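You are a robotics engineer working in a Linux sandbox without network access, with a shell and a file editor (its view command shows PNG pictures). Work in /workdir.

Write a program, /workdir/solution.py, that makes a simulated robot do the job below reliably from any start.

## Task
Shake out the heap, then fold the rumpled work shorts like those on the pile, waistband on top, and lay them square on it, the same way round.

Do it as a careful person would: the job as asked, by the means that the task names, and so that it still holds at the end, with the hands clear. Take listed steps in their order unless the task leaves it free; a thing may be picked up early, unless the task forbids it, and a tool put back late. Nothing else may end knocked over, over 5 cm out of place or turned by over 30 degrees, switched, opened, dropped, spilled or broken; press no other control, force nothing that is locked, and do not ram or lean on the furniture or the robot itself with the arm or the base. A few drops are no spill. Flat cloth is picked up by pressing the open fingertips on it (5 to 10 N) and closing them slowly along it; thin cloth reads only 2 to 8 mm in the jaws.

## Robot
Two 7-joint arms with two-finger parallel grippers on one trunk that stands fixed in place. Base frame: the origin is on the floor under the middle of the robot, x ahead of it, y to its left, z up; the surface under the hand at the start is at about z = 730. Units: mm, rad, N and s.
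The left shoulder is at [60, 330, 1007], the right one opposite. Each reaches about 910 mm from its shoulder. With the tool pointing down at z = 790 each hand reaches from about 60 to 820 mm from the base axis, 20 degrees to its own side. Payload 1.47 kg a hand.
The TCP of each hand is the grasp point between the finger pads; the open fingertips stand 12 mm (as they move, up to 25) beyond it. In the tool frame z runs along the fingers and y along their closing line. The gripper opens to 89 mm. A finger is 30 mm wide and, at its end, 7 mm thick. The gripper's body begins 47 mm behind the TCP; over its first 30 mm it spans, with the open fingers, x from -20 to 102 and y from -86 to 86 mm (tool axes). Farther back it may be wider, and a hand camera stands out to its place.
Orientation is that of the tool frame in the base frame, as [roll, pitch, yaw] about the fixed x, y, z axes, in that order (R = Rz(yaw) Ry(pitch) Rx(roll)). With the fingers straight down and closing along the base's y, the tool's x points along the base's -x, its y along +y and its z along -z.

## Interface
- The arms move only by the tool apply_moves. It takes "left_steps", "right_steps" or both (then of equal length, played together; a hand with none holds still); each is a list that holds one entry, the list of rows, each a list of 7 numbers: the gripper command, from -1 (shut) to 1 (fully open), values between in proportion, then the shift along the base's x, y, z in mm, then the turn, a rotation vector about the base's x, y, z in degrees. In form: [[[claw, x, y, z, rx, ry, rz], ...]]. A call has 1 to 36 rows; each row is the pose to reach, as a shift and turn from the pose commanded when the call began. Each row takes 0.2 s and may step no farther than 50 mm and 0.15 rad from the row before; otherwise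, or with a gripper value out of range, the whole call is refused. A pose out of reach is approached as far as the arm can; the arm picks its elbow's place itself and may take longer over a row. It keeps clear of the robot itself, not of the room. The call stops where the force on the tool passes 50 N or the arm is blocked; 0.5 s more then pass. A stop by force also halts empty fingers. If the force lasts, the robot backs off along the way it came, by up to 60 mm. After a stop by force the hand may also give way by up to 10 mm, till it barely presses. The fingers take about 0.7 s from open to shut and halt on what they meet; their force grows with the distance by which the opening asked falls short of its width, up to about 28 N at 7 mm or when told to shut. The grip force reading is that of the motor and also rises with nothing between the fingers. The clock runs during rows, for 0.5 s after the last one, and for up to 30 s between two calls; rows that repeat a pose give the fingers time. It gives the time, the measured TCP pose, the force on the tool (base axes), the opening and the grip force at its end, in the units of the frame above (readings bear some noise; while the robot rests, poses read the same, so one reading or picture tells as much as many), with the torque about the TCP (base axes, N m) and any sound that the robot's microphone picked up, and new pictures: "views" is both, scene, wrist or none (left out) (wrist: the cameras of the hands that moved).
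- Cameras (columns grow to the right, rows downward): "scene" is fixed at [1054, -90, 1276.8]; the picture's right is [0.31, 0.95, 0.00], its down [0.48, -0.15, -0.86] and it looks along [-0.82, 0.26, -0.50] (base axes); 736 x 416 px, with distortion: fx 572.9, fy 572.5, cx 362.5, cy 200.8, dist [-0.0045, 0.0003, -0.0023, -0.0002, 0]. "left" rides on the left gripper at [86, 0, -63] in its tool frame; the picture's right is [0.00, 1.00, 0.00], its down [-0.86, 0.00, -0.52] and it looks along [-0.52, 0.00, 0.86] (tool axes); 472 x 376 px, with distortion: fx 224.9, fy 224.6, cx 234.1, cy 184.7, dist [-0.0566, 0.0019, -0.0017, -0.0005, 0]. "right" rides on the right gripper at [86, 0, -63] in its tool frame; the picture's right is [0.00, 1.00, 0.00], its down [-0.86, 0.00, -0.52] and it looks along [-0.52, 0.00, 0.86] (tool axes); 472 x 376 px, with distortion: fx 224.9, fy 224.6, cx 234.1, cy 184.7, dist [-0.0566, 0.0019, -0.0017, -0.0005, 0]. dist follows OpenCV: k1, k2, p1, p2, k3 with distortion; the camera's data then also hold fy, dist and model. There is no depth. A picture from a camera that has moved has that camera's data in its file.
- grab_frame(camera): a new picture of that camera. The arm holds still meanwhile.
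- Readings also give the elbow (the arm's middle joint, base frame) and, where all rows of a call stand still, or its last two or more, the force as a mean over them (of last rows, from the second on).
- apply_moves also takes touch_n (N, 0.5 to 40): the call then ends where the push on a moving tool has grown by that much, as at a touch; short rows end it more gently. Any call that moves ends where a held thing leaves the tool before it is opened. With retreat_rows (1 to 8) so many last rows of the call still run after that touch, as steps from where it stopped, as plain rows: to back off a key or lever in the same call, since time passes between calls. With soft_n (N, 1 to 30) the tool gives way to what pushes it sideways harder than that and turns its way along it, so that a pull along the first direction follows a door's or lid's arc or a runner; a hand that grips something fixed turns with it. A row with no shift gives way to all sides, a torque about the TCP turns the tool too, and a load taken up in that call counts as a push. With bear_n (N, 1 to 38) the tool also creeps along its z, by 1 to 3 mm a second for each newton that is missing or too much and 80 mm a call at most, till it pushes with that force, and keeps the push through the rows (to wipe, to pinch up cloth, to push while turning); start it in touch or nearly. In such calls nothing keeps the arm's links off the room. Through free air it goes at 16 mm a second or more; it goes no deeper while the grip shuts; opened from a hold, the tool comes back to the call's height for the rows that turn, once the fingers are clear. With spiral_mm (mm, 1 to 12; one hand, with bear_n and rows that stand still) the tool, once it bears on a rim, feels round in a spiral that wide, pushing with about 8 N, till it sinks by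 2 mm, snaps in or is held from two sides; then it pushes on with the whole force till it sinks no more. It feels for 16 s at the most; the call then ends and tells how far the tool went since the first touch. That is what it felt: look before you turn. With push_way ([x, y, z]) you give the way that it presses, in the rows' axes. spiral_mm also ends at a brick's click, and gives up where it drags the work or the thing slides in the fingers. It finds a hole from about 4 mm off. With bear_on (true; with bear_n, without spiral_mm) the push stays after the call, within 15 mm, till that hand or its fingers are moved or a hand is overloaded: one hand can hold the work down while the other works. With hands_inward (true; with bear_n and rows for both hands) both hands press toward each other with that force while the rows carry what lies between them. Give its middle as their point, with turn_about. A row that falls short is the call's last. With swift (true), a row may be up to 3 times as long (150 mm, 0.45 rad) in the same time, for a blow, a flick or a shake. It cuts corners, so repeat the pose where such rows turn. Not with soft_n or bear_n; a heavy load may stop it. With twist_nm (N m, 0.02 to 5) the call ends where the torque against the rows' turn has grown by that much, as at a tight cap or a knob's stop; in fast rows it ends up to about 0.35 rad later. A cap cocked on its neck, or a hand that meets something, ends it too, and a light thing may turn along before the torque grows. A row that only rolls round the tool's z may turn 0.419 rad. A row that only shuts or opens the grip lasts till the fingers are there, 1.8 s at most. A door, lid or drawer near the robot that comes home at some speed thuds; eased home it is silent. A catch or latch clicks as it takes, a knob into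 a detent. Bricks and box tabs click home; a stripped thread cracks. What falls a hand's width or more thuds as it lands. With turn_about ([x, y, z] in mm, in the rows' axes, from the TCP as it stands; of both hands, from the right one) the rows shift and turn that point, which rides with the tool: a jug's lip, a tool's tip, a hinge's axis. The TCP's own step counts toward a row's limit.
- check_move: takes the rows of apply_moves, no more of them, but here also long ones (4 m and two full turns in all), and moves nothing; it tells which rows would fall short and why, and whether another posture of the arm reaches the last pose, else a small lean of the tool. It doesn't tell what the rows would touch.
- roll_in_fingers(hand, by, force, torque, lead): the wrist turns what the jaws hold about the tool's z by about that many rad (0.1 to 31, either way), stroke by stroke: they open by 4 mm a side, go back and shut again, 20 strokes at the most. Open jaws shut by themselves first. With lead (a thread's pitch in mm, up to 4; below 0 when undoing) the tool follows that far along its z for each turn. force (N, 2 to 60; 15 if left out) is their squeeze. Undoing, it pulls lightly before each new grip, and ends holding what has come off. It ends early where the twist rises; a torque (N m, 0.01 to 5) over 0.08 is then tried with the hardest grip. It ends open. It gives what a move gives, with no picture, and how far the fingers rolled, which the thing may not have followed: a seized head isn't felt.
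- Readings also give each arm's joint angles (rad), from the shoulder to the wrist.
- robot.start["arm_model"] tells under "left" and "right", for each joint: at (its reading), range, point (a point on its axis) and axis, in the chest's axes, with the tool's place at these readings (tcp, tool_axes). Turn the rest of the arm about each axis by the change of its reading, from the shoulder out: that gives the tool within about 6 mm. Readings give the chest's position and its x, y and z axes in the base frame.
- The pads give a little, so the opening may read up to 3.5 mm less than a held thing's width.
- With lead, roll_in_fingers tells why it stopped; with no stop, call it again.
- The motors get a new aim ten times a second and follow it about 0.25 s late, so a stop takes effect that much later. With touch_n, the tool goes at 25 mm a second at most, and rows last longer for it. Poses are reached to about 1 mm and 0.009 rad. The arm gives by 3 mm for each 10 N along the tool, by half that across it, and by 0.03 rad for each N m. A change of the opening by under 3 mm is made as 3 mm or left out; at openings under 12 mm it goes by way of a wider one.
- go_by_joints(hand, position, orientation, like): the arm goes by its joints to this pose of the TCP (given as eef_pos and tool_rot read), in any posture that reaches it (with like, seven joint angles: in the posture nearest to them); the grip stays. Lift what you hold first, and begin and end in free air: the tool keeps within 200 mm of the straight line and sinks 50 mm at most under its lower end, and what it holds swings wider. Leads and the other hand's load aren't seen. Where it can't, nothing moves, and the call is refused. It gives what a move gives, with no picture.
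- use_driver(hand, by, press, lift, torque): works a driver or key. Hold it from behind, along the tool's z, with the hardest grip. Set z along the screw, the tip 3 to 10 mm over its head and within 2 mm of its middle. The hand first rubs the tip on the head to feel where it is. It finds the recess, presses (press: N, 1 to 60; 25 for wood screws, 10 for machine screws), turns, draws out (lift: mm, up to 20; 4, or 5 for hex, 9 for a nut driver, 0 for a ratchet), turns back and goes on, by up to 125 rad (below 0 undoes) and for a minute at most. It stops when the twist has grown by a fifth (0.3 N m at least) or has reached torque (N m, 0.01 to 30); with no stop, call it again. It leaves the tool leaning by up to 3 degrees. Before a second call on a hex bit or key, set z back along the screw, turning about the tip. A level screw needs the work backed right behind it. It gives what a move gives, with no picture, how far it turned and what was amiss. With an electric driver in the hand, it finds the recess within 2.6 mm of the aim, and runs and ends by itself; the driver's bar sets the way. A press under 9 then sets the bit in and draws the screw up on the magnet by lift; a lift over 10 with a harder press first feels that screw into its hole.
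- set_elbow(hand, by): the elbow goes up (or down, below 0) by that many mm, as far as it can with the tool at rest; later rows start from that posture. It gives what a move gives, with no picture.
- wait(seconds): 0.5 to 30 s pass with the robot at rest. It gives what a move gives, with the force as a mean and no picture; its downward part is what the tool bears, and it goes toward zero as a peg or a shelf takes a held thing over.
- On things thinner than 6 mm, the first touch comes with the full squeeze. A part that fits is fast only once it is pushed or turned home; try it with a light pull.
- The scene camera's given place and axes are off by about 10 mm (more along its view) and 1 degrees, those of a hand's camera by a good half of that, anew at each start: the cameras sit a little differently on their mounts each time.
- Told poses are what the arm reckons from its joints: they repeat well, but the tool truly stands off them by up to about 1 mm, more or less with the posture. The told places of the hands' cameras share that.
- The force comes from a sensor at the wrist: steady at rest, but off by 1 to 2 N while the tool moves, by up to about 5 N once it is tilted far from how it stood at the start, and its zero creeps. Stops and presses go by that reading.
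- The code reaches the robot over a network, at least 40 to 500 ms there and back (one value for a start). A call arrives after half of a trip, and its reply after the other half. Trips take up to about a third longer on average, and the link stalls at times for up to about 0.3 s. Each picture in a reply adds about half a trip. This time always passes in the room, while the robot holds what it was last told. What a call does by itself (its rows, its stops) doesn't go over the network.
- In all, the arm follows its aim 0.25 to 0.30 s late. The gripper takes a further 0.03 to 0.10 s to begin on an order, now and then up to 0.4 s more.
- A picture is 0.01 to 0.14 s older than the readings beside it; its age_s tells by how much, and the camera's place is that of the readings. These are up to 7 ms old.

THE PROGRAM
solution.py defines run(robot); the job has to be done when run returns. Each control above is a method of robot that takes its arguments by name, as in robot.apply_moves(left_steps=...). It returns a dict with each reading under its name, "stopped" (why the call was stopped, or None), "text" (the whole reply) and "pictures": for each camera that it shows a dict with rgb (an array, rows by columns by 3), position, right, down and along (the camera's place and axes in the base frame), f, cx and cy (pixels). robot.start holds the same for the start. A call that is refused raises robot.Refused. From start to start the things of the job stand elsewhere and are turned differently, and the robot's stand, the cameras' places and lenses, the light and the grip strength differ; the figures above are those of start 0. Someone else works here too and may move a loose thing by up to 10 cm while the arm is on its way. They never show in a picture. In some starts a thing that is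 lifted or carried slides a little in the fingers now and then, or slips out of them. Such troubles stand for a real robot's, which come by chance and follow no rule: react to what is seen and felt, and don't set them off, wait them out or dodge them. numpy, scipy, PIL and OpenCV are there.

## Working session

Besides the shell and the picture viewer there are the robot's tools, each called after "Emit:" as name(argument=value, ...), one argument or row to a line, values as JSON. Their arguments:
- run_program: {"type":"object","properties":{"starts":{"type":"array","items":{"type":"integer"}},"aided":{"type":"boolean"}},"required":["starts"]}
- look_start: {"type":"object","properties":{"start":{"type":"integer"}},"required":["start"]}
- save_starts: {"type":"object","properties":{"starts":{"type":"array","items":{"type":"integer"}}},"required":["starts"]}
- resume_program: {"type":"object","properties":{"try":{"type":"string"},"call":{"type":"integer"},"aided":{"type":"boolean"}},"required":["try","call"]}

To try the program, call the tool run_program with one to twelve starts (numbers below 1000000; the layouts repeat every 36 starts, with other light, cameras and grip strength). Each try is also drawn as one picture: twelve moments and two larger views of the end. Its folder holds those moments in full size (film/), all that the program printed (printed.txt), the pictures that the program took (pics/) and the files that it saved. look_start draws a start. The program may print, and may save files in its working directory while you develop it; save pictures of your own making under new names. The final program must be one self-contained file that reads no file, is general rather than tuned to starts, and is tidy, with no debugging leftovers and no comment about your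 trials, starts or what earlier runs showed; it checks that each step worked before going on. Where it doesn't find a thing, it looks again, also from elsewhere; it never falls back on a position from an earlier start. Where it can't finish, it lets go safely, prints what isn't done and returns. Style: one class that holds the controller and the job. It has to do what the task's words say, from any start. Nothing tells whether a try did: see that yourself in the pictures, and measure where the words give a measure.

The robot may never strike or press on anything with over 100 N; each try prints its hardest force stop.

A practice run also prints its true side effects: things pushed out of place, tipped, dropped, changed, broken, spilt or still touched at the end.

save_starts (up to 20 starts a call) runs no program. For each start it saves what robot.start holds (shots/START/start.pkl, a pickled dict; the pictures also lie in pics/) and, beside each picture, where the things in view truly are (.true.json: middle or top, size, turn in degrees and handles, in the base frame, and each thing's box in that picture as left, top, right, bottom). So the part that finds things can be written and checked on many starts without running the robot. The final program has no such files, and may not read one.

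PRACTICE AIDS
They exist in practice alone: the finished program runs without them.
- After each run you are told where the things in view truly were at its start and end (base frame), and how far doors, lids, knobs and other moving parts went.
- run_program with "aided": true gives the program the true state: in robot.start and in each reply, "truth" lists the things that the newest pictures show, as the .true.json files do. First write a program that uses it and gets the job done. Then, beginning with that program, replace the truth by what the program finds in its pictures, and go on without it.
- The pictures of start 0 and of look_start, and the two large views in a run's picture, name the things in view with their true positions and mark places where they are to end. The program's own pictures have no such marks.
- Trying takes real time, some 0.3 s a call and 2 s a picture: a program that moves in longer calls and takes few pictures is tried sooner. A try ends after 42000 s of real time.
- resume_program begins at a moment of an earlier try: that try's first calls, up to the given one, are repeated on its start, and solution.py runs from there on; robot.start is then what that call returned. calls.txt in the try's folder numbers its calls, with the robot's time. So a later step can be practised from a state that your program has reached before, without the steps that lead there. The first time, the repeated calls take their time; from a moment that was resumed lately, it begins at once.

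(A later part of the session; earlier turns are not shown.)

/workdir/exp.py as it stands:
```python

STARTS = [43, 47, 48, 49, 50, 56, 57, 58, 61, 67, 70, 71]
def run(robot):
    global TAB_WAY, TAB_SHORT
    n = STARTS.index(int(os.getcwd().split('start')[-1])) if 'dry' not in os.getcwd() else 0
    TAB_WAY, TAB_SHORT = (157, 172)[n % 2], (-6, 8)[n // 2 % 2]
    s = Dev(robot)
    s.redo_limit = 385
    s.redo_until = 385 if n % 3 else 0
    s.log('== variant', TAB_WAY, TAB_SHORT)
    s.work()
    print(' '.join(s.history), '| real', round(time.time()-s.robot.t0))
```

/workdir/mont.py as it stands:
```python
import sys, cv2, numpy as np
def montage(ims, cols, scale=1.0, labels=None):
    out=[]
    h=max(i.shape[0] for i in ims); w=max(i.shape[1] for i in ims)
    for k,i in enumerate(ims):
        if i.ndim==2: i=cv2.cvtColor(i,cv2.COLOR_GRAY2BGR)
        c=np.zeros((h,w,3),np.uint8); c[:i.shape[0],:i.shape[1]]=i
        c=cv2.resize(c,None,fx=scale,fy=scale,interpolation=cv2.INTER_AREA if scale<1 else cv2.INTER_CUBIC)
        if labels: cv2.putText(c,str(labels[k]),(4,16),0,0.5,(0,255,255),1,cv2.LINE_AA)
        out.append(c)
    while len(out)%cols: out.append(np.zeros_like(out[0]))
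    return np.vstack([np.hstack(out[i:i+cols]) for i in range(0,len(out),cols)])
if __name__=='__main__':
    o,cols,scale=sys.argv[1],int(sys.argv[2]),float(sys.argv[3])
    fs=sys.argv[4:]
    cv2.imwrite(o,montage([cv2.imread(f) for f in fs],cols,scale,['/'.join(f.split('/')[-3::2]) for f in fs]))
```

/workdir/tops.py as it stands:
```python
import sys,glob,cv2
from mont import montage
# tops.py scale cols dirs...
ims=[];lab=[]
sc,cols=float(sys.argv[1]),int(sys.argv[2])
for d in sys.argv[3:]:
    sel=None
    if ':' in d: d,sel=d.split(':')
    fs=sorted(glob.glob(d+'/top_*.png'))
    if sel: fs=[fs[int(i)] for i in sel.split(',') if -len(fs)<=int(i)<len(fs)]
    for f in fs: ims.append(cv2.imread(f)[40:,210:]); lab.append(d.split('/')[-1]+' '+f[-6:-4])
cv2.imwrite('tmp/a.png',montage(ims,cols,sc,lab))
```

Emit:
run_program(
  starts=[43,47,48,49,50,56,57,58,61,67,70,71],
  aided=true,
)

```text
start 43: the program ran to its end; ended at 412 s after 156 calls; force stops 1, the hardest at 50 N; side effects: none; picture: runs/028_start43/film.png
truly, at the start (base frame, mm): blue work shorts middle [545.0, 196.0, 763.0], its own corners (two of the hem, then the upper outer ends) [[596.0, 187.0, 731.0], [591.0, 305.0, 731.0], [482.0, 318.0, 733.0], [456.0, 169.0, 733.0]], the middle of its top edge [528.0, 274.0, 731.0], 18% lying open; folded blue work shorts middle [521.0, 681.0, 766.0], turned -109.0 degrees; folded blue work shorts middle [525.0, 694.0, 750.0], turned -111.0 degrees; clothes board middle [527.0, 685.0, 736.0], turned -110.0 degrees
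truly, at the end (base frame, mm): blue work shorts middle [372.0, 137.0, 746.0], its own corners (two of the hem, then the upper outer ends) [[291.0, 490.0, 740.0], [510.0, -4.0, 733.0], [357.0, -33.0, 769.0], [554.0, 127.0, 732.0]], the middle of its top edge [434.0, -13.0, 750.0], 40% lying open; folded blue work shorts middle [528.0, 678.0, 766.0], turned -107.0 degrees; folded blue work shorts middle [531.0, 691.0, 750.0], turned -110.0 degrees; clothes board middle [534.0, 682.0, 736.0], turned -109.0 degrees
Not done: time
begun one one tips waist tips waist missed one tips | real 9201

start 47: the program ran to its end; ended at 488 s after 165 calls; force stops 0; side effects: none; picture: runs/028_start47/film.png
truly, at the start (base frame, mm): blue work shorts middle [545.0, 224.0, 763.0], its own corners (two of the hem, then the upper outer ends) [[494.0, 233.0, 731.0], [499.0, 115.0, 731.0], [608.0, 102.0, 733.0], [634.0, 251.0, 733.0]], the middle of its top edge [562.0, 147.0, 731.0], 18% lying open; folded blue work shorts middle [491.0, 562.0, 766.0], turned -89.0 degrees; folded blue work shorts middle [483.0, 559.0, 750.0], turned -92.0 degrees; clothes board middle [495.0, 567.0, 736.0], turned -90.0 degrees
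truly, at the end (base frame, mm): blue work shorts middle [477.0, 576.0, 786.0], its own corners (two of the hem, then the upper outer ends) [[542.0, 428.0, 793.0], [503.0, 410.0, 775.0], [611.0, 559.0, 812.0], [626.0, 546.0, 791.0]], the middle of its top edge [626.0, 705.0, 789.0], 30% lying open; folded blue work shorts middle [489.0, 557.0, 766.0], turned -89.0 degrees; folded blue work shorts middle [481.0, 555.0, 750.0], turned -92.0 degrees; clothes board middle [493.0, 562.0, 736.0], turned -91.0 degrees
begun one tips waist halved take | real 8976

start 48: the program ran to its end; ended at 467 s after 177 calls; force stops 0; side effects: none; picture: runs/028_start48/film.png
truly, at the start (base frame, mm): blue work shorts middle [544.0, 224.0, 763.0], its own corners (two of the hem, then the upper outer ends) [[494.0, 234.0, 731.0], [499.0, 115.0, 731.0], [607.0, 102.0, 733.0], [634.0, 252.0, 733.0]], the middle of its top edge [562.0, 147.0, 731.0], 18% lying open; folded blue work shorts middle [474.0, 646.0, 766.0], turned -93.0 degrees; folded blue work shorts middle [465.0, 649.0, 750.0], turned -96.0 degrees; clothes board middle [478.0, 651.0, 736.0], turned -94.0 degrees
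truly, at the end (base frame, mm): blue work shorts middle [470.0, 638.0, 785.0], its own corners (two of the hem, then the upper outer ends) [[526.0, 478.0, 776.0], [467.0, 542.0, 775.0], [601.0, 598.0, 812.0], [611.0, 572.0, 764.0]], the middle of its top edge [640.0, 727.0, 780.0], 30% lying open; folded blue work shorts middle [453.0, 642.0, 766.0], turned -97.0 degrees; folded blue work shorts middle [473.0, 643.0, 750.0], turned -97.0 degrees; clothes board middle [486.0, 644.0, 736.0], turned -95.0 degrees
begun one tips band tips waist halved take | real 9782

start 49: the program ran to its end; ended at 393 s after 140 calls; force stops 0; side effects: none; picture: runs/028_start49/film.png
truly, at the start (base frame, mm): blue work shorts middle [545.0, 224.0, 763.0], its own corners (two of the hem, then the upper outer ends) [[494.0, 233.0, 731.0], [499.0, 115.0, 731.0], [608.0, 102.0, 733.0], [634.0, 251.0, 733.0]], the middle of its top edge [562.0, 147.0, 731.0], 18% lying open; folded blue work shorts middle [541.0, 641.0, 766.0], turned -97.0 degrees; folded blue work shorts middle [535.0, 648.0, 750.0], turned -99.0 degrees; clothes board middle [546.0, 646.0, 736.0], turned -98.0 degrees
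truly, at the end (base frame, mm): blue work shorts middle [493.0, 179.0, 734.0], its own corners (two of the hem, then the upper outer ends) [[211.0, -35.0, 726.0], [292.0, 489.0, 745.0], [745.0, 319.0, 738.0], [660.0, 24.0, 731.0]], the middle of its top edge [731.0, 141.0, 732.0], 91% lying open; folded blue work shorts middle [543.0, 641.0, 766.0], turned -96.0 degrees; folded blue work shorts middle [536.0, 649.0, 750.0], turned -99.0 degrees; clothes board middle [547.0, 646.0, 736.0], turned -98.0 degrees
Not done: time
begun one tips tips band tips band | real 8925

start 50: the program ran to its end; ended at 368 s after 126 calls; force stops 0; side effects: none; picture: runs/028_start50/film.png
truly, at the start (base frame, mm): blue work shorts middle [545.0, 224.0, 763.0], its own corners (two of the hem, then the upper outer ends) [[494.0, 233.0, 731.0], [499.0, 115.0, 731.0], [608.0, 102.0, 733.0], [634.0, 251.0, 733.0]], the middle of its top edge [562.0, 147.0, 731.0], 18% lying open; folded blue work shorts middle [589.0, 585.0, 766.0], turned -73.0 degrees; folded blue work shorts middle [580.0, 593.0, 750.0], turned -76.0 degrees; clothes board middle [592.0, 592.0, 736.0], turned -75.0 degrees
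truly, at the end (base frame, mm): blue work shorts middle [455.0, 175.0, 741.0], its own corners (two of the hem, then the upper outer ends) [[335.0, 509.0, 737.0], [735.0, 2.0, 743.0], [280.0, -54.0, 756.0], [551.0, 157.0, 738.0]], the middle of its top edge [425.0, 32.0, 732.0], 55% lying open; folded blue work shorts middle [584.0, 587.0, 766.0], turned -73.0 degrees; folded blue work shorts middle [574.0, 595.0, 750.0], turned -75.0 degrees; clothes board middle [586.0, 593.0, 736.0], turned -74.0 degrees
Not done: time
begun one one tips missed one missed one tips | real 7969

start 56: the program ran to its end; ended at 408 s after 136 calls; force stops 0; side effects: none; picture: runs/028_start56/film.png
truly, at the start (base frame, mm): blue work shorts middle [533.0, 217.0, 763.0], its own corners (two of the hem, then the upper outer ends) [[511.0, 264.0, 731.0], [502.0, 151.0, 731.0], [501.0, 158.0, 761.0], [476.0, 222.0, 732.0]], the middle of its top edge [554.0, 130.0, 782.0], 20% lying open
truly, at the end (base frame, mm): blue work shorts middle [390.0, 154.0, 745.0], its own corners (two of the hem, then the upper outer ends) [[401.0, -42.0, 734.0], [304.0, 517.0, 733.0], [430.0, 102.0, 777.0], [492.0, -70.0, 752.0]], the middle of its top edge [364.0, 36.0, 731.0], 31% lying open; folded blue work shorts middle [593.0, 616.0, 766.0], turned -99.0 degrees; folded blue work shorts middle [588.0, 624.0, 750.0], turned -102.0 degrees; clothes board middle [597.0, 620.0, 736.0], turned -100.0 degrees
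Not done: time
begun one tips waist tips tips tips | real 9541

start 57: the program ran to its end; ended at 404 s after 148 calls; force stops 0; side effects: none; picture: runs/028_start57/film.png
truly, at the start (base frame, mm): blue work shorts middle [545.0, 196.0, 763.0], its own corners (two of the hem, then the upper outer ends) [[596.0, 187.0, 731.0], [591.0, 305.0, 731.0], [482.0, 318.0, 733.0], [456.0, 169.0, 733.0]], the middle of its top edge [528.0, 274.0, 731.0], 18% lying open; folded blue work shorts middle [495.0, 619.0, 766.0], turned -90.0 degrees; clothes board middle [499.0, 624.0, 736.0], turned -91.0 degrees; folded blue work shorts middle [487.0, 617.0, 750.0], turned -93.0 degrees
truly, at the end (base frame, mm): blue work shorts middle [411.0, 261.0, 740.0], its own corners (two of the hem, then the upper outer ends) [[697.0, 428.0, 746.0], [279.0, -29.0, 731.0], [545.0, 268.0, 740.0], [275.0, 518.0, 737.0]], the middle of its top edge [405.0, 406.0, 740.0], 52% lying open; folded blue work shorts middle [497.0, 623.0, 766.0], turned -90.0 degrees; folded blue work shorts middle [489.0, 622.0, 750.0], turned -93.0 degrees; clothes board middle [501.0, 628.0, 736.0], turned -91.0 degrees
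Not done: time
begun one one tips tips tips one tips | real 9976

start 58: the program ran to its end; ended at 519 s after 197 calls; force stops 0; side effects: none; picture: runs/028_start58/film.png
truly, at the start (base frame, mm): blue work shorts middle [545.0, 196.0, 763.0], its own corners (two of the hem, then the upper outer ends) [[596.0, 187.0, 731.0], [591.0, 305.0, 731.0], [482.0, 318.0, 733.0], [456.0, 169.0, 733.0]], the middle of its top edge [528.0, 273.0, 731.0], 18% lying open; folded blue work shorts middle [598.0, 628.0, 766.0], turned -86.0 degrees; folded blue work shorts middle [591.0, 629.0, 750.0], turned -89.0 degrees; clothes board middle [602.0, 634.0, 736.0], turned -87.0 degrees
truly, at the end (base frame, mm): blue work shorts middle [597.0, 667.0, 787.0], its own corners (two of the hem, then the upper outer ends) [[678.0, 576.0, 782.0], [663.0, 513.0, 780.0], [740.0, 608.0, 772.0], [730.0, 664.0, 803.0]], the middle of its top edge [712.0, 794.0, 776.0], 30% lying open; folded blue work shorts middle [594.0, 634.0, 766.0], turned -85.0 degrees; folded blue work shorts middle [586.0, 633.0, 750.0], turned -88.0 degrees; clothes board middle [596.0, 638.0, 736.0], turned -87.0 degrees
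Not done: not neat
begun one one tips tips waist halved take | real 10189

start 61: the program ran to its end; ended at 397 s after 147 calls; force stops 0; side effects: none; picture: runs/028_start61/film.png
truly, at the start (base frame, mm): blue work shorts middle [533.0, 217.0, 763.0], its own corners (two of the hem, then the upper outer ends) [[511.0, 264.0, 731.0], [502.0, 151.0, 731.0], [501.0, 158.0, 761.0], [476.0, 222.0, 732.0]], the middle of its top edge [554.0, 130.0, 782.0], 20% lying open; folded blue work shorts middle [577.0, 614.0, 766.0], turned -106.0 degrees; clothes board middle [583.0, 618.0, 736.0], turned -107.0 degrees; folded blue work shorts middle [579.0, 626.0, 750.0], turned -109.0 degrees
truly, at the end (base frame, mm): blue work shorts middle [450.0, 163.0, 737.0], its own corners (two of the hem, then the upper outer ends) [[749.0, 40.0, 747.0], [301.0, 509.0, 738.0], [549.0, 115.0, 747.0], [308.0, -85.0, 741.0]], the middle of its top edge [393.0, 4.0, 739.0], 61% lying open; folded blue work shorts middle [562.0, 612.0, 766.0], turned -103.0 degrees; folded blue work shorts middle [561.0, 622.0, 750.0], turned -106.0 degrees; clothes board middle [567.0, 616.0, 736.0], turned -104.0 degrees
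Not done: time
begun one tips band waist tips tips | real 9104

start 67: the program ran to its end; ended at 512 s after 186 calls; force stops 0; side effects: none; picture: runs/028_start67/film.png
truly, at the start (base frame, mm): blue work shorts middle [545.0, 196.0, 763.0], its own corners (two of the hem, then the upper outer ends) [[596.0, 187.0, 731.0], [591.0, 305.0, 731.0], [482.0, 318.0, 733.0], [456.0, 169.0, 733.0]], the middle of its top edge [528.0, 273.0, 731.0], 18% lying open; folded blue work shorts middle [563.0, 525.0, 766.0], turned -86.0 degrees; folded blue work shorts middle [556.0, 526.0, 750.0], turned -88.0 degrees; clothes board middle [567.0, 531.0, 736.0], turned -87.0 degrees
truly, at the end (base frame, mm): blue work shorts middle [534.0, 548.0, 783.0], its own corners (two of the hem, then the upper outer ends) [[603.0, 409.0, 792.0], [570.0, 361.0, 762.0], [696.0, 515.0, 787.0], [700.0, 542.0, 781.0]], the middle of its top edge [682.0, 689.0, 793.0], 33% lying open; folded blue work shorts middle [549.0, 536.0, 766.0], turned -83.0 degrees; folded blue work shorts middle [542.0, 538.0, 750.0], turned -86.0 degrees; clothes board middle [552.0, 541.0, 736.0], turned -85.0 degrees
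Not done: not neat
begun one tips tips waist halved take | real 9644

start 70: the program ran to its end; ended at 365 s after 135 calls; force stops 0; side effects: none; picture: runs/028_start70/film.png
truly, at the start (base frame, mm): blue work shorts middle [533.0, 217.0, 763.0], its own corners (two of the hem, then the upper outer ends) [[511.0, 264.0, 731.0], [502.0, 151.0, 731.0], [501.0, 158.0, 761.0], [476.0, 222.0, 732.0]], the middle of its top edge [554.0, 130.0, 782.0], 20% lying open; folded blue work shorts middle [486.0, 612.0, 766.0], turned -88.0 degrees; folded blue work shorts middle [478.0, 611.0, 750.0], turned -91.0 degrees; clothes board middle [489.0, 618.0, 736.0], turned -89.0 degrees
truly, at the end (base frame, mm): blue work shorts middle [411.0, 181.0, 741.0], its own corners (two of the hem, then the upper outer ends) [[332.0, -48.0, 731.0], [270.0, 483.0, 737.0], [643.0, 293.0, 740.0], [505.0, -64.0, 744.0]], the middle of its top edge [587.0, 112.0, 732.0], 56% lying open; folded blue work shorts middle [486.0, 616.0, 766.0], turned -88.0 degrees; folded blue work shorts middle [479.0, 615.0, 750.0], turned -90.0 degrees; clothes board middle [490.0, 622.0, 736.0], turned -89.0 degrees
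Not done: time
begun one tips waist tips tips tips | real 8824

start 71: the program ran to its end; ended at 471 s after 177 calls; force stops 0; side effects: none; picture: runs/028_start71/film.png
truly, at the start (base frame, mm): blue work shorts middle [544.0, 224.0, 763.0], its own corners (two of the hem, then the upper outer ends) [[494.0, 234.0, 731.0], [499.0, 115.0, 731.0], [607.0, 102.0, 733.0], [634.0, 252.0, 733.0]], the middle of its top edge [562.0, 147.0, 731.0], 18% lying open; folded blue work shorts middle [475.0, 555.0, 766.0], turned -78.0 degrees; folded blue work shorts middle [470.0, 560.0, 750.0], turned -81.0 degrees; clothes board middle [478.0, 561.0, 736.0], turned -80.0 degrees
truly, at the end (base frame, mm): blue work shorts middle [525.0, 200.0, 750.0], its own corners (two of the hem, then the upper outer ends) [[772.0, 342.0, 743.0], [547.0, 188.0, 731.0], [343.0, 103.0, 754.0], [433.0, 269.0, 755.0]], the middle of its top edge [486.0, 201.0, 775.0], 37% lying open; folded blue work shorts middle [480.0, 561.0, 766.0], turned -78.0 degrees; folded blue work shorts middle [475.0, 567.0, 750.0], turned -81.0 degrees; clothes board middle [483.0, 568.0, 736.0], turned -79.0 degrees
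Not done: time
begun one tips waist halved take one | real 9244
```

```bash
cd /workdir; for d in runs/028_*; do echo $d; grep -h "^==" $d/log.txt | grep -v "saved\|half fit\|sides" | sed 's/(\[\[.*\]\], \(.*\))/\1/' | cut -c4-250 | tr '\n' '|'; echo; done
```

```text
runs/028_start43
variant 157 -6|one [[521, 104, 754, 33, 0, 0, -1]]|one [[460, 262, 754, 51, 0, 0, -1]]|tips [[766, 251, 755, -65, 2, -5, -1], [271, 51, 754, 36, 0, 0, -1]]|gap 564|band 378 True|waist [[496, 517, 754, -22, 0, 0, -1], [630, 213, 757, 68, 9, 23, -1]]|pinch failed|flat fit [690.2, 243.0, -6.4] [-83. -81.] [ 40.5 108.5 120.5] False 793.0, 0.64|tips [[349, 563, 766, 30, 0, 0, -1], [283, -31, 756, 48, -7, -7, -1]]|gap 570|band 377 True|waist [[691, 406, 754, -39, 0, 0, -1], [706, 76, 757, 51, 13, 16, -1]]|put down {'left'}|flat fit [836.1, -187.2, -36.4] [174.  67.] [ 23.3  93.7 153.4] False 781.0, 0.29|band 353 True|one [[812, 61, 757, -17, 24, -7, -1]]|tips [[777, 279, 755, 7, 5, 1, -1], [280, 60, 754, 7, 0, 0, -1]]|gap 564|
runs/028_start47
variant 172 -6|one [[569, 319, 754, 36, 0, 0, -1]]|tips [[654, 360, 754, 15, 0, 0, -1], [346, 69, 754, 131, 0, 0, -1]]|gap 564|band 374 True|waist [[606, 231, 754, -74, 0, 0, -1], [431, -36, 754, 9, 0, 0, -1]]|gap 337|flat fit [731.4, 138.3, -7.7] [15. 12.] [ 1.8  5.7 11.5] True 764.0, 0.95|fold [[651, 347, 754, -28, 0, 0, -1], [320, 456, 756, 74, 11, 39, -1]]|take [[456, 120, 758, -11, 0, 0, -1]]|took 218.18193551941886 3.2 4.0|final beyond [2. 8. 7. 9.] creases 0.024 top 42.0 corners [[-129, -123, 22], [55, -138, 29], [135, 152, 6], [-120, 145, 7]] own [[55, -130, 19], [16, -148, 1], [124, 2, 38], [137, -10, 17]] neck [136, 149, 15]|neat True|
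runs/028_start48
variant 157 8|one [[570, 318, 754, 36, 0, 0, -1]]|tips [[634, 379, 754, 60, 0, 0, -1], [279, 40, 754, 63, 0, 0, -1]]|gap 544|band 358 False|band [[608, 217, 754, 76, 0, 0, -1], [519, -17, 754, 18, 0, 0, -1]]|gap 269|flat fit [727.4, 94.3, -1.9] [ 86. 105.] [ 6.4 35.6 71.6] False 756.0, 0.85|band 312 False|tips [[288, 359, 757, 133, -20, 22, -1], [281, -55, 757, 37, -12, -9, -1]]|gap 564|band 369 True|waist [[703, 360, 754, -43, 0, 0, -1], [688, 43, 756, 42, 7, 7, -1]]|gap 336|flat fit [735.4, 135.2, -6.2] [25. 28.] [1.7 4.8 6.9] True 755.0, 0.94|fold [[650, 347, 754, -26, 0, 0, -1], [320, 441, 757, 61, 17, 31, -1]]|take [[456, 116, 758, -5, 0, 0, -1]]|took 214.83887616265784 9.2 4.0|final beyond [22.  6. 13. -5.] creases 0.022 top 39.0 corners [[-123, -147, 8], [60, -155, 16], [149, 102, 6], [-137, 133, 13]] own [[57, -157, 2], [-7, -98, 1], [121, -30, 38], [134, -55, -10]] neck [149, 102, 6]|neat True|
runs/028_start49
variant 172 8|one [[571, 317, 754, 35, 0, 0, -1]]|tips [[699, 286, 754, 43, 0, 0, -1], [279, 37, 754, 94, 0, 0, -1]]|gap 510|tips [[584, 442, 754, 38, 0, 0, -1], [265, -21, 756, 31, -9, -5, -1]]|gap 564|band 316 False|band [[655, 310, 754, -57, 0, 0, -1], [594, 78, 754, 75, 0, 0, -1]]|gap 262|flat fit [726.5, 131.7, -6.6] [29. 31.] [ 2.5 25.8 57.7] False 760.0, 0.89|band 312 False|tips [[310, 450, 757, -47, -14, 15, -1], [357, -50, 755, 90, 0, -5, -1]]|gap 564|band 332 False|band [[673, 290, 754, -61, 0, 0, -1], [600, 43, 754, 74, 0, 0, -1]]|gap 274|
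runs/028_start50
variant 157 -6|one [[570, 317, 754, 34, 0, 0, -1]]|one [[427, 203, 754, 11, 0, 0, -1]]|tips [[782, 309, 755, 9, 5, 1, -1], [303, 47, 754, 45, 0, 0, -1]]|put down {'right'}|flat fit [815.0, -240.3, -53.2] [115. -42.] [ 35.2 136.3 187.2] False 796.0, 0.24|band 187 False|one [[828, 162, 757, 9, 25, 4, -1]]|put down set()|flat fit [970.0, 201.6, -21.5] [-127. -182.] [159.5 309.4 331.2] False 839.0, 0.18|one [[511, 108, 754, 61, 0, 0, -1]]|tips [[768, 437, 755, 33, 4, 3, -1], [311, 37, 754, 25, 0, 0, -1]]|gap 571|
runs/028_start56
variant 172 -6|one [[440, 338, 754, -53, 0, 0, -1]]|tips [[681, 488, 754, 85, 0, 0, -1], [313, 25, 754, 39, 0, 0, -1]]|gap 570|band 407 True|waist [[600, 213, 754, -86, 0, 0, -1], [341, -31, 754, 5, 0, 0, -1]]|gap 369|flat fit [527.8, -131.1, -79.9] [-150. -358.] [ 44.1 129.9 236.3] False 778.0, 0.67|tips [[301, 406, 757, -41, -15, 13, -1], [589, -55, 754, 76, 0, 0, -1]]|gap 564|band 386 True|tips [[286, 502, 757, 121, 10, -17, -1], [468, -48, 754, -54, 0, 0, -1]]|gap 569|tips [[295, 493, 754, -55, 0, 0, -1], [452, -44, 754, 114, 0, 0, -1]]|gap 564|
runs/028_start57
variant 157 8|one [[520, 104, 754, 36, 0, 0, -1]]|band 188 False|one [[528, 167, 754, 10, 0, 0, -1]]|tips [[731, 324, 754, 11, 0, 0, -1], [267, 31, 754, 86, 0, 0, -1]]|gap 564|tips [[415, 444, 754, 38, 0, 0, -1], [274, -30, 757, 83, -2, -15, -1]]|gap 508|tips [[406, 507, 766, 41, 0, 0, -1], [284, -6, 756, 105, 3, -10, -1]]|gap 564|one [[305, 505, 767, 90, 0, -5, -1]]|tips [[760, 275, 754, 16, 0, 0, -1], [253, 40, 754, 26, 0, 0, -1]]|gap 564|
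runs/028_start58
variant 172 8|one [[521, 104, 754, 38, 0, 0, -1]]|one [[452, 261, 754, 66, 0, 0, -1]]|tips [[761, 330, 754, 37, 0, 0, -1], [284, 49, 754, 24, 0, 0, -1]]|gap 564|tips [[571, 507, 766, 38, 0, 0, -1], [292, -45, 756, 48, -7, -7, -1]]|gap 570|band 376 True|waist [[679, 400, 754, -40, 0, 0, -1], [688, 72, 757, 50, 10, 11, -1]]|gap 343|flat fit [733.5, 140.1, -7.6] [15. 12.] [ 3.   6.8 11.4] True 760.0, 0.93|fold [[653, 348, 754, -28, 0, 0, -1], [325, 453, 756, 74, 11, 39, -1]]|take [[481, 158, 758, -9, 0, 0, -1]]|took 198.04516144478734 3.3 1.9|final beyond [-5. -7. 15. 14.] creases 0.063 top 49.0 corners [[-123, -118, 5], [70, -130, 31], [127, 167, 8], [-125, 153, 13]] own [[78, -66, 8], [59, -127, 6], [143, -39, -2], [136, 18, 29]] neck [128, 149, 2]|neat False|
runs/028_start61
variant 157 -6|one [[439, 337, 754, -52, 0, 0, -1]]|tips [[720, 412, 754, 41, 0, 0, -1], [315, 11, 754, 36, 0, 0, -1]]|gap 564|band 380 False|band [[602, 215, 754, -81, 0, 0, -1], [409, -36, 754, 2, 0, 0, -1]]|gap 335|flat fit [740.5, 125.8, -3.4] [48. 61.] [  7.1  75.  243.6] False 766.0, 0.64|band 374 True|waist [[720, 284, 754, -53, 0, 0, -1], [684, -36, 754, 37, 0, 0, -1]]|gap 344|flat fit [738.6, 135.0, -5.0] [31. 38.] [  5.3  88.3 262.1] False 766.0, 0.67|tips [[309, 430, 757, -33, -13, 8, -1], [573, -46, 754, 70, 0, 0, -1]]|gap 564|band 380 False|tips [[292, 502, 757, 118, 9, -18, -1], [439, -44, 754, 104, 0, 0, -1]]|gap 564|
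runs/028_start67
variant 172 -6|one [[522, 101, 754, 39, 0, 0, -1]]|band 184 False|tips [[592, 369, 754, 72, 0, 0, -1], [304, 48, 754, 4, 0, 0, -1]]|gap 438|band 229 False|tips [[409, 495, 766, 76, 0, 0, -1], [293, 8, 754, 57, 0, 0, -1]]|gap 564|band 376 True|waist [[666, 246, 754, -64, 0, 0, -1], [514, -34, 754, 14, 0, 0, -1]]|gap 342|flat fit [735.7, 137.0, -5.8] [25. 29.] [1.4 4.4 9.3] True 756.0, 0.94|fold [[648, 343, 754, -26, 0, 0, -1], [316, 435, 757, 76, 7, 29, -1]]|take [[458, 102, 758, -8, 0, 0, -1]]|took 216.2902763333546 3.5 4.9|final beyond [ 7. 26. 17.  1.] creases 0.025 top 30.0 corners [[-137, -152, 2], [7, -182, -1], [143, 150, 3], [-130, 145, 20]] own [[41, -131, 18], [4, -175, -12], [143, -34, 14], [149, -7, 7]] neck [145, 140, 19]|neat False|
runs/028_start70
variant 157 8|one [[439, 340, 754, -54, 0, 0, -1]]|tips [[694, 481, 754, 86, 0, 0, -1], [321, 16, 754, 38, 0, 0, -1]]|gap 570|band 382 True|waist [[647, 245, 754, -75, 0, 0, -1], [465, -24, 754, 3, 0, 0, -1]]|gap 351|flat fit [740.0, 137.0, -3.7] [39. 51.] [  5.   76.8 231.4] False 769.0, 0.69|tips [[307, 431, 757, -45, -14, 14, -1], [542, -37, 754, 75, 0, 0, -1]]|gap 564|band 380 True|tips [[300, 502, 754, 124, 0, 0, -1], [444, -48, 754, 124, 0, 0, -1]]|gap 564|tips [[305, 501, 754, 119, 0, 0, -1], [406, -42, 754, 117, 0, 0, -1]]|gap 564|
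runs/028_start71
variant 172 8|one [[569, 320, 754, 35, 0, 0, -1]]|tips [[611, 376, 754, 63, 0, 0, -1], [252, 27, 755, 84, -1, -5, -1]]|gap 550|band 373 True|waist [[628, 290, 754, -59, 0, 0, -1], [530, -11, 754, 19, 0, 0, -1]]|gap 338|flat fit [734.0, 138.1, -6.3] [26. 28.] [ 1.2  4.2 10.6] True 760.0, 0.94|fold [[649, 345, 754, -26, 0, 0, -1], [325, 444, 756, 76, 9, 34, -1]]|take [[480, 131, 758, -7, 0, 0, -1]]|took 215.92559440651 3.5 3.8|final beyond [11.  2. -3. -9.] creases 0.014 top 34.0 corners [[-125, -151, 5], [65, -138, 16], [126, 136, 15], [-153, 123, 14]] own [[65, -138, 16], [19, -125, 1], [122, -21, 29], [128, -35, 11]] neck [124, 138, 6]|neat True|one [[550, 739, 812, 0, 0, 0, -1]]|
```

```bash
cd /workdir; python3 tops.py 0.44 8 runs/028_start43 runs/028_start49 runs/028_start50 runs/028_start56
```

```text
(no output)
```

View /workdir/tmp/a.png

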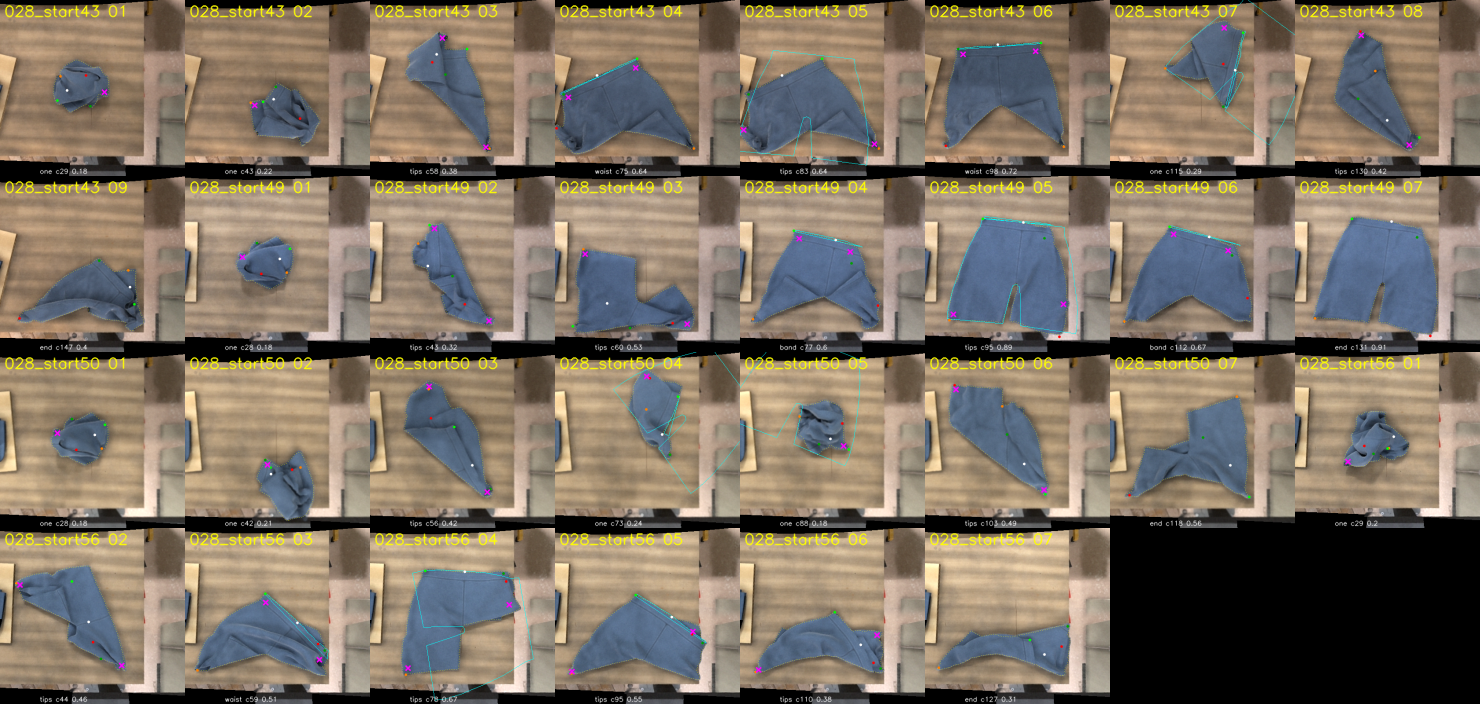

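```bash
cd /workdir && ls && wc -l core.py dev.py exp.py
```

```text
__pycache__
body.py
calib.py
core.py
dev.py
ed.py
exp.py
fake.py
fin.py
geo.py
kin.py
lib0.py
mk.sh
mont.py
off.py
pics
runs
shots
solution.py
start0
tmp
tops.py
 1155 core.py
  129 dev.py
   12 exp.py
 1296 total
```

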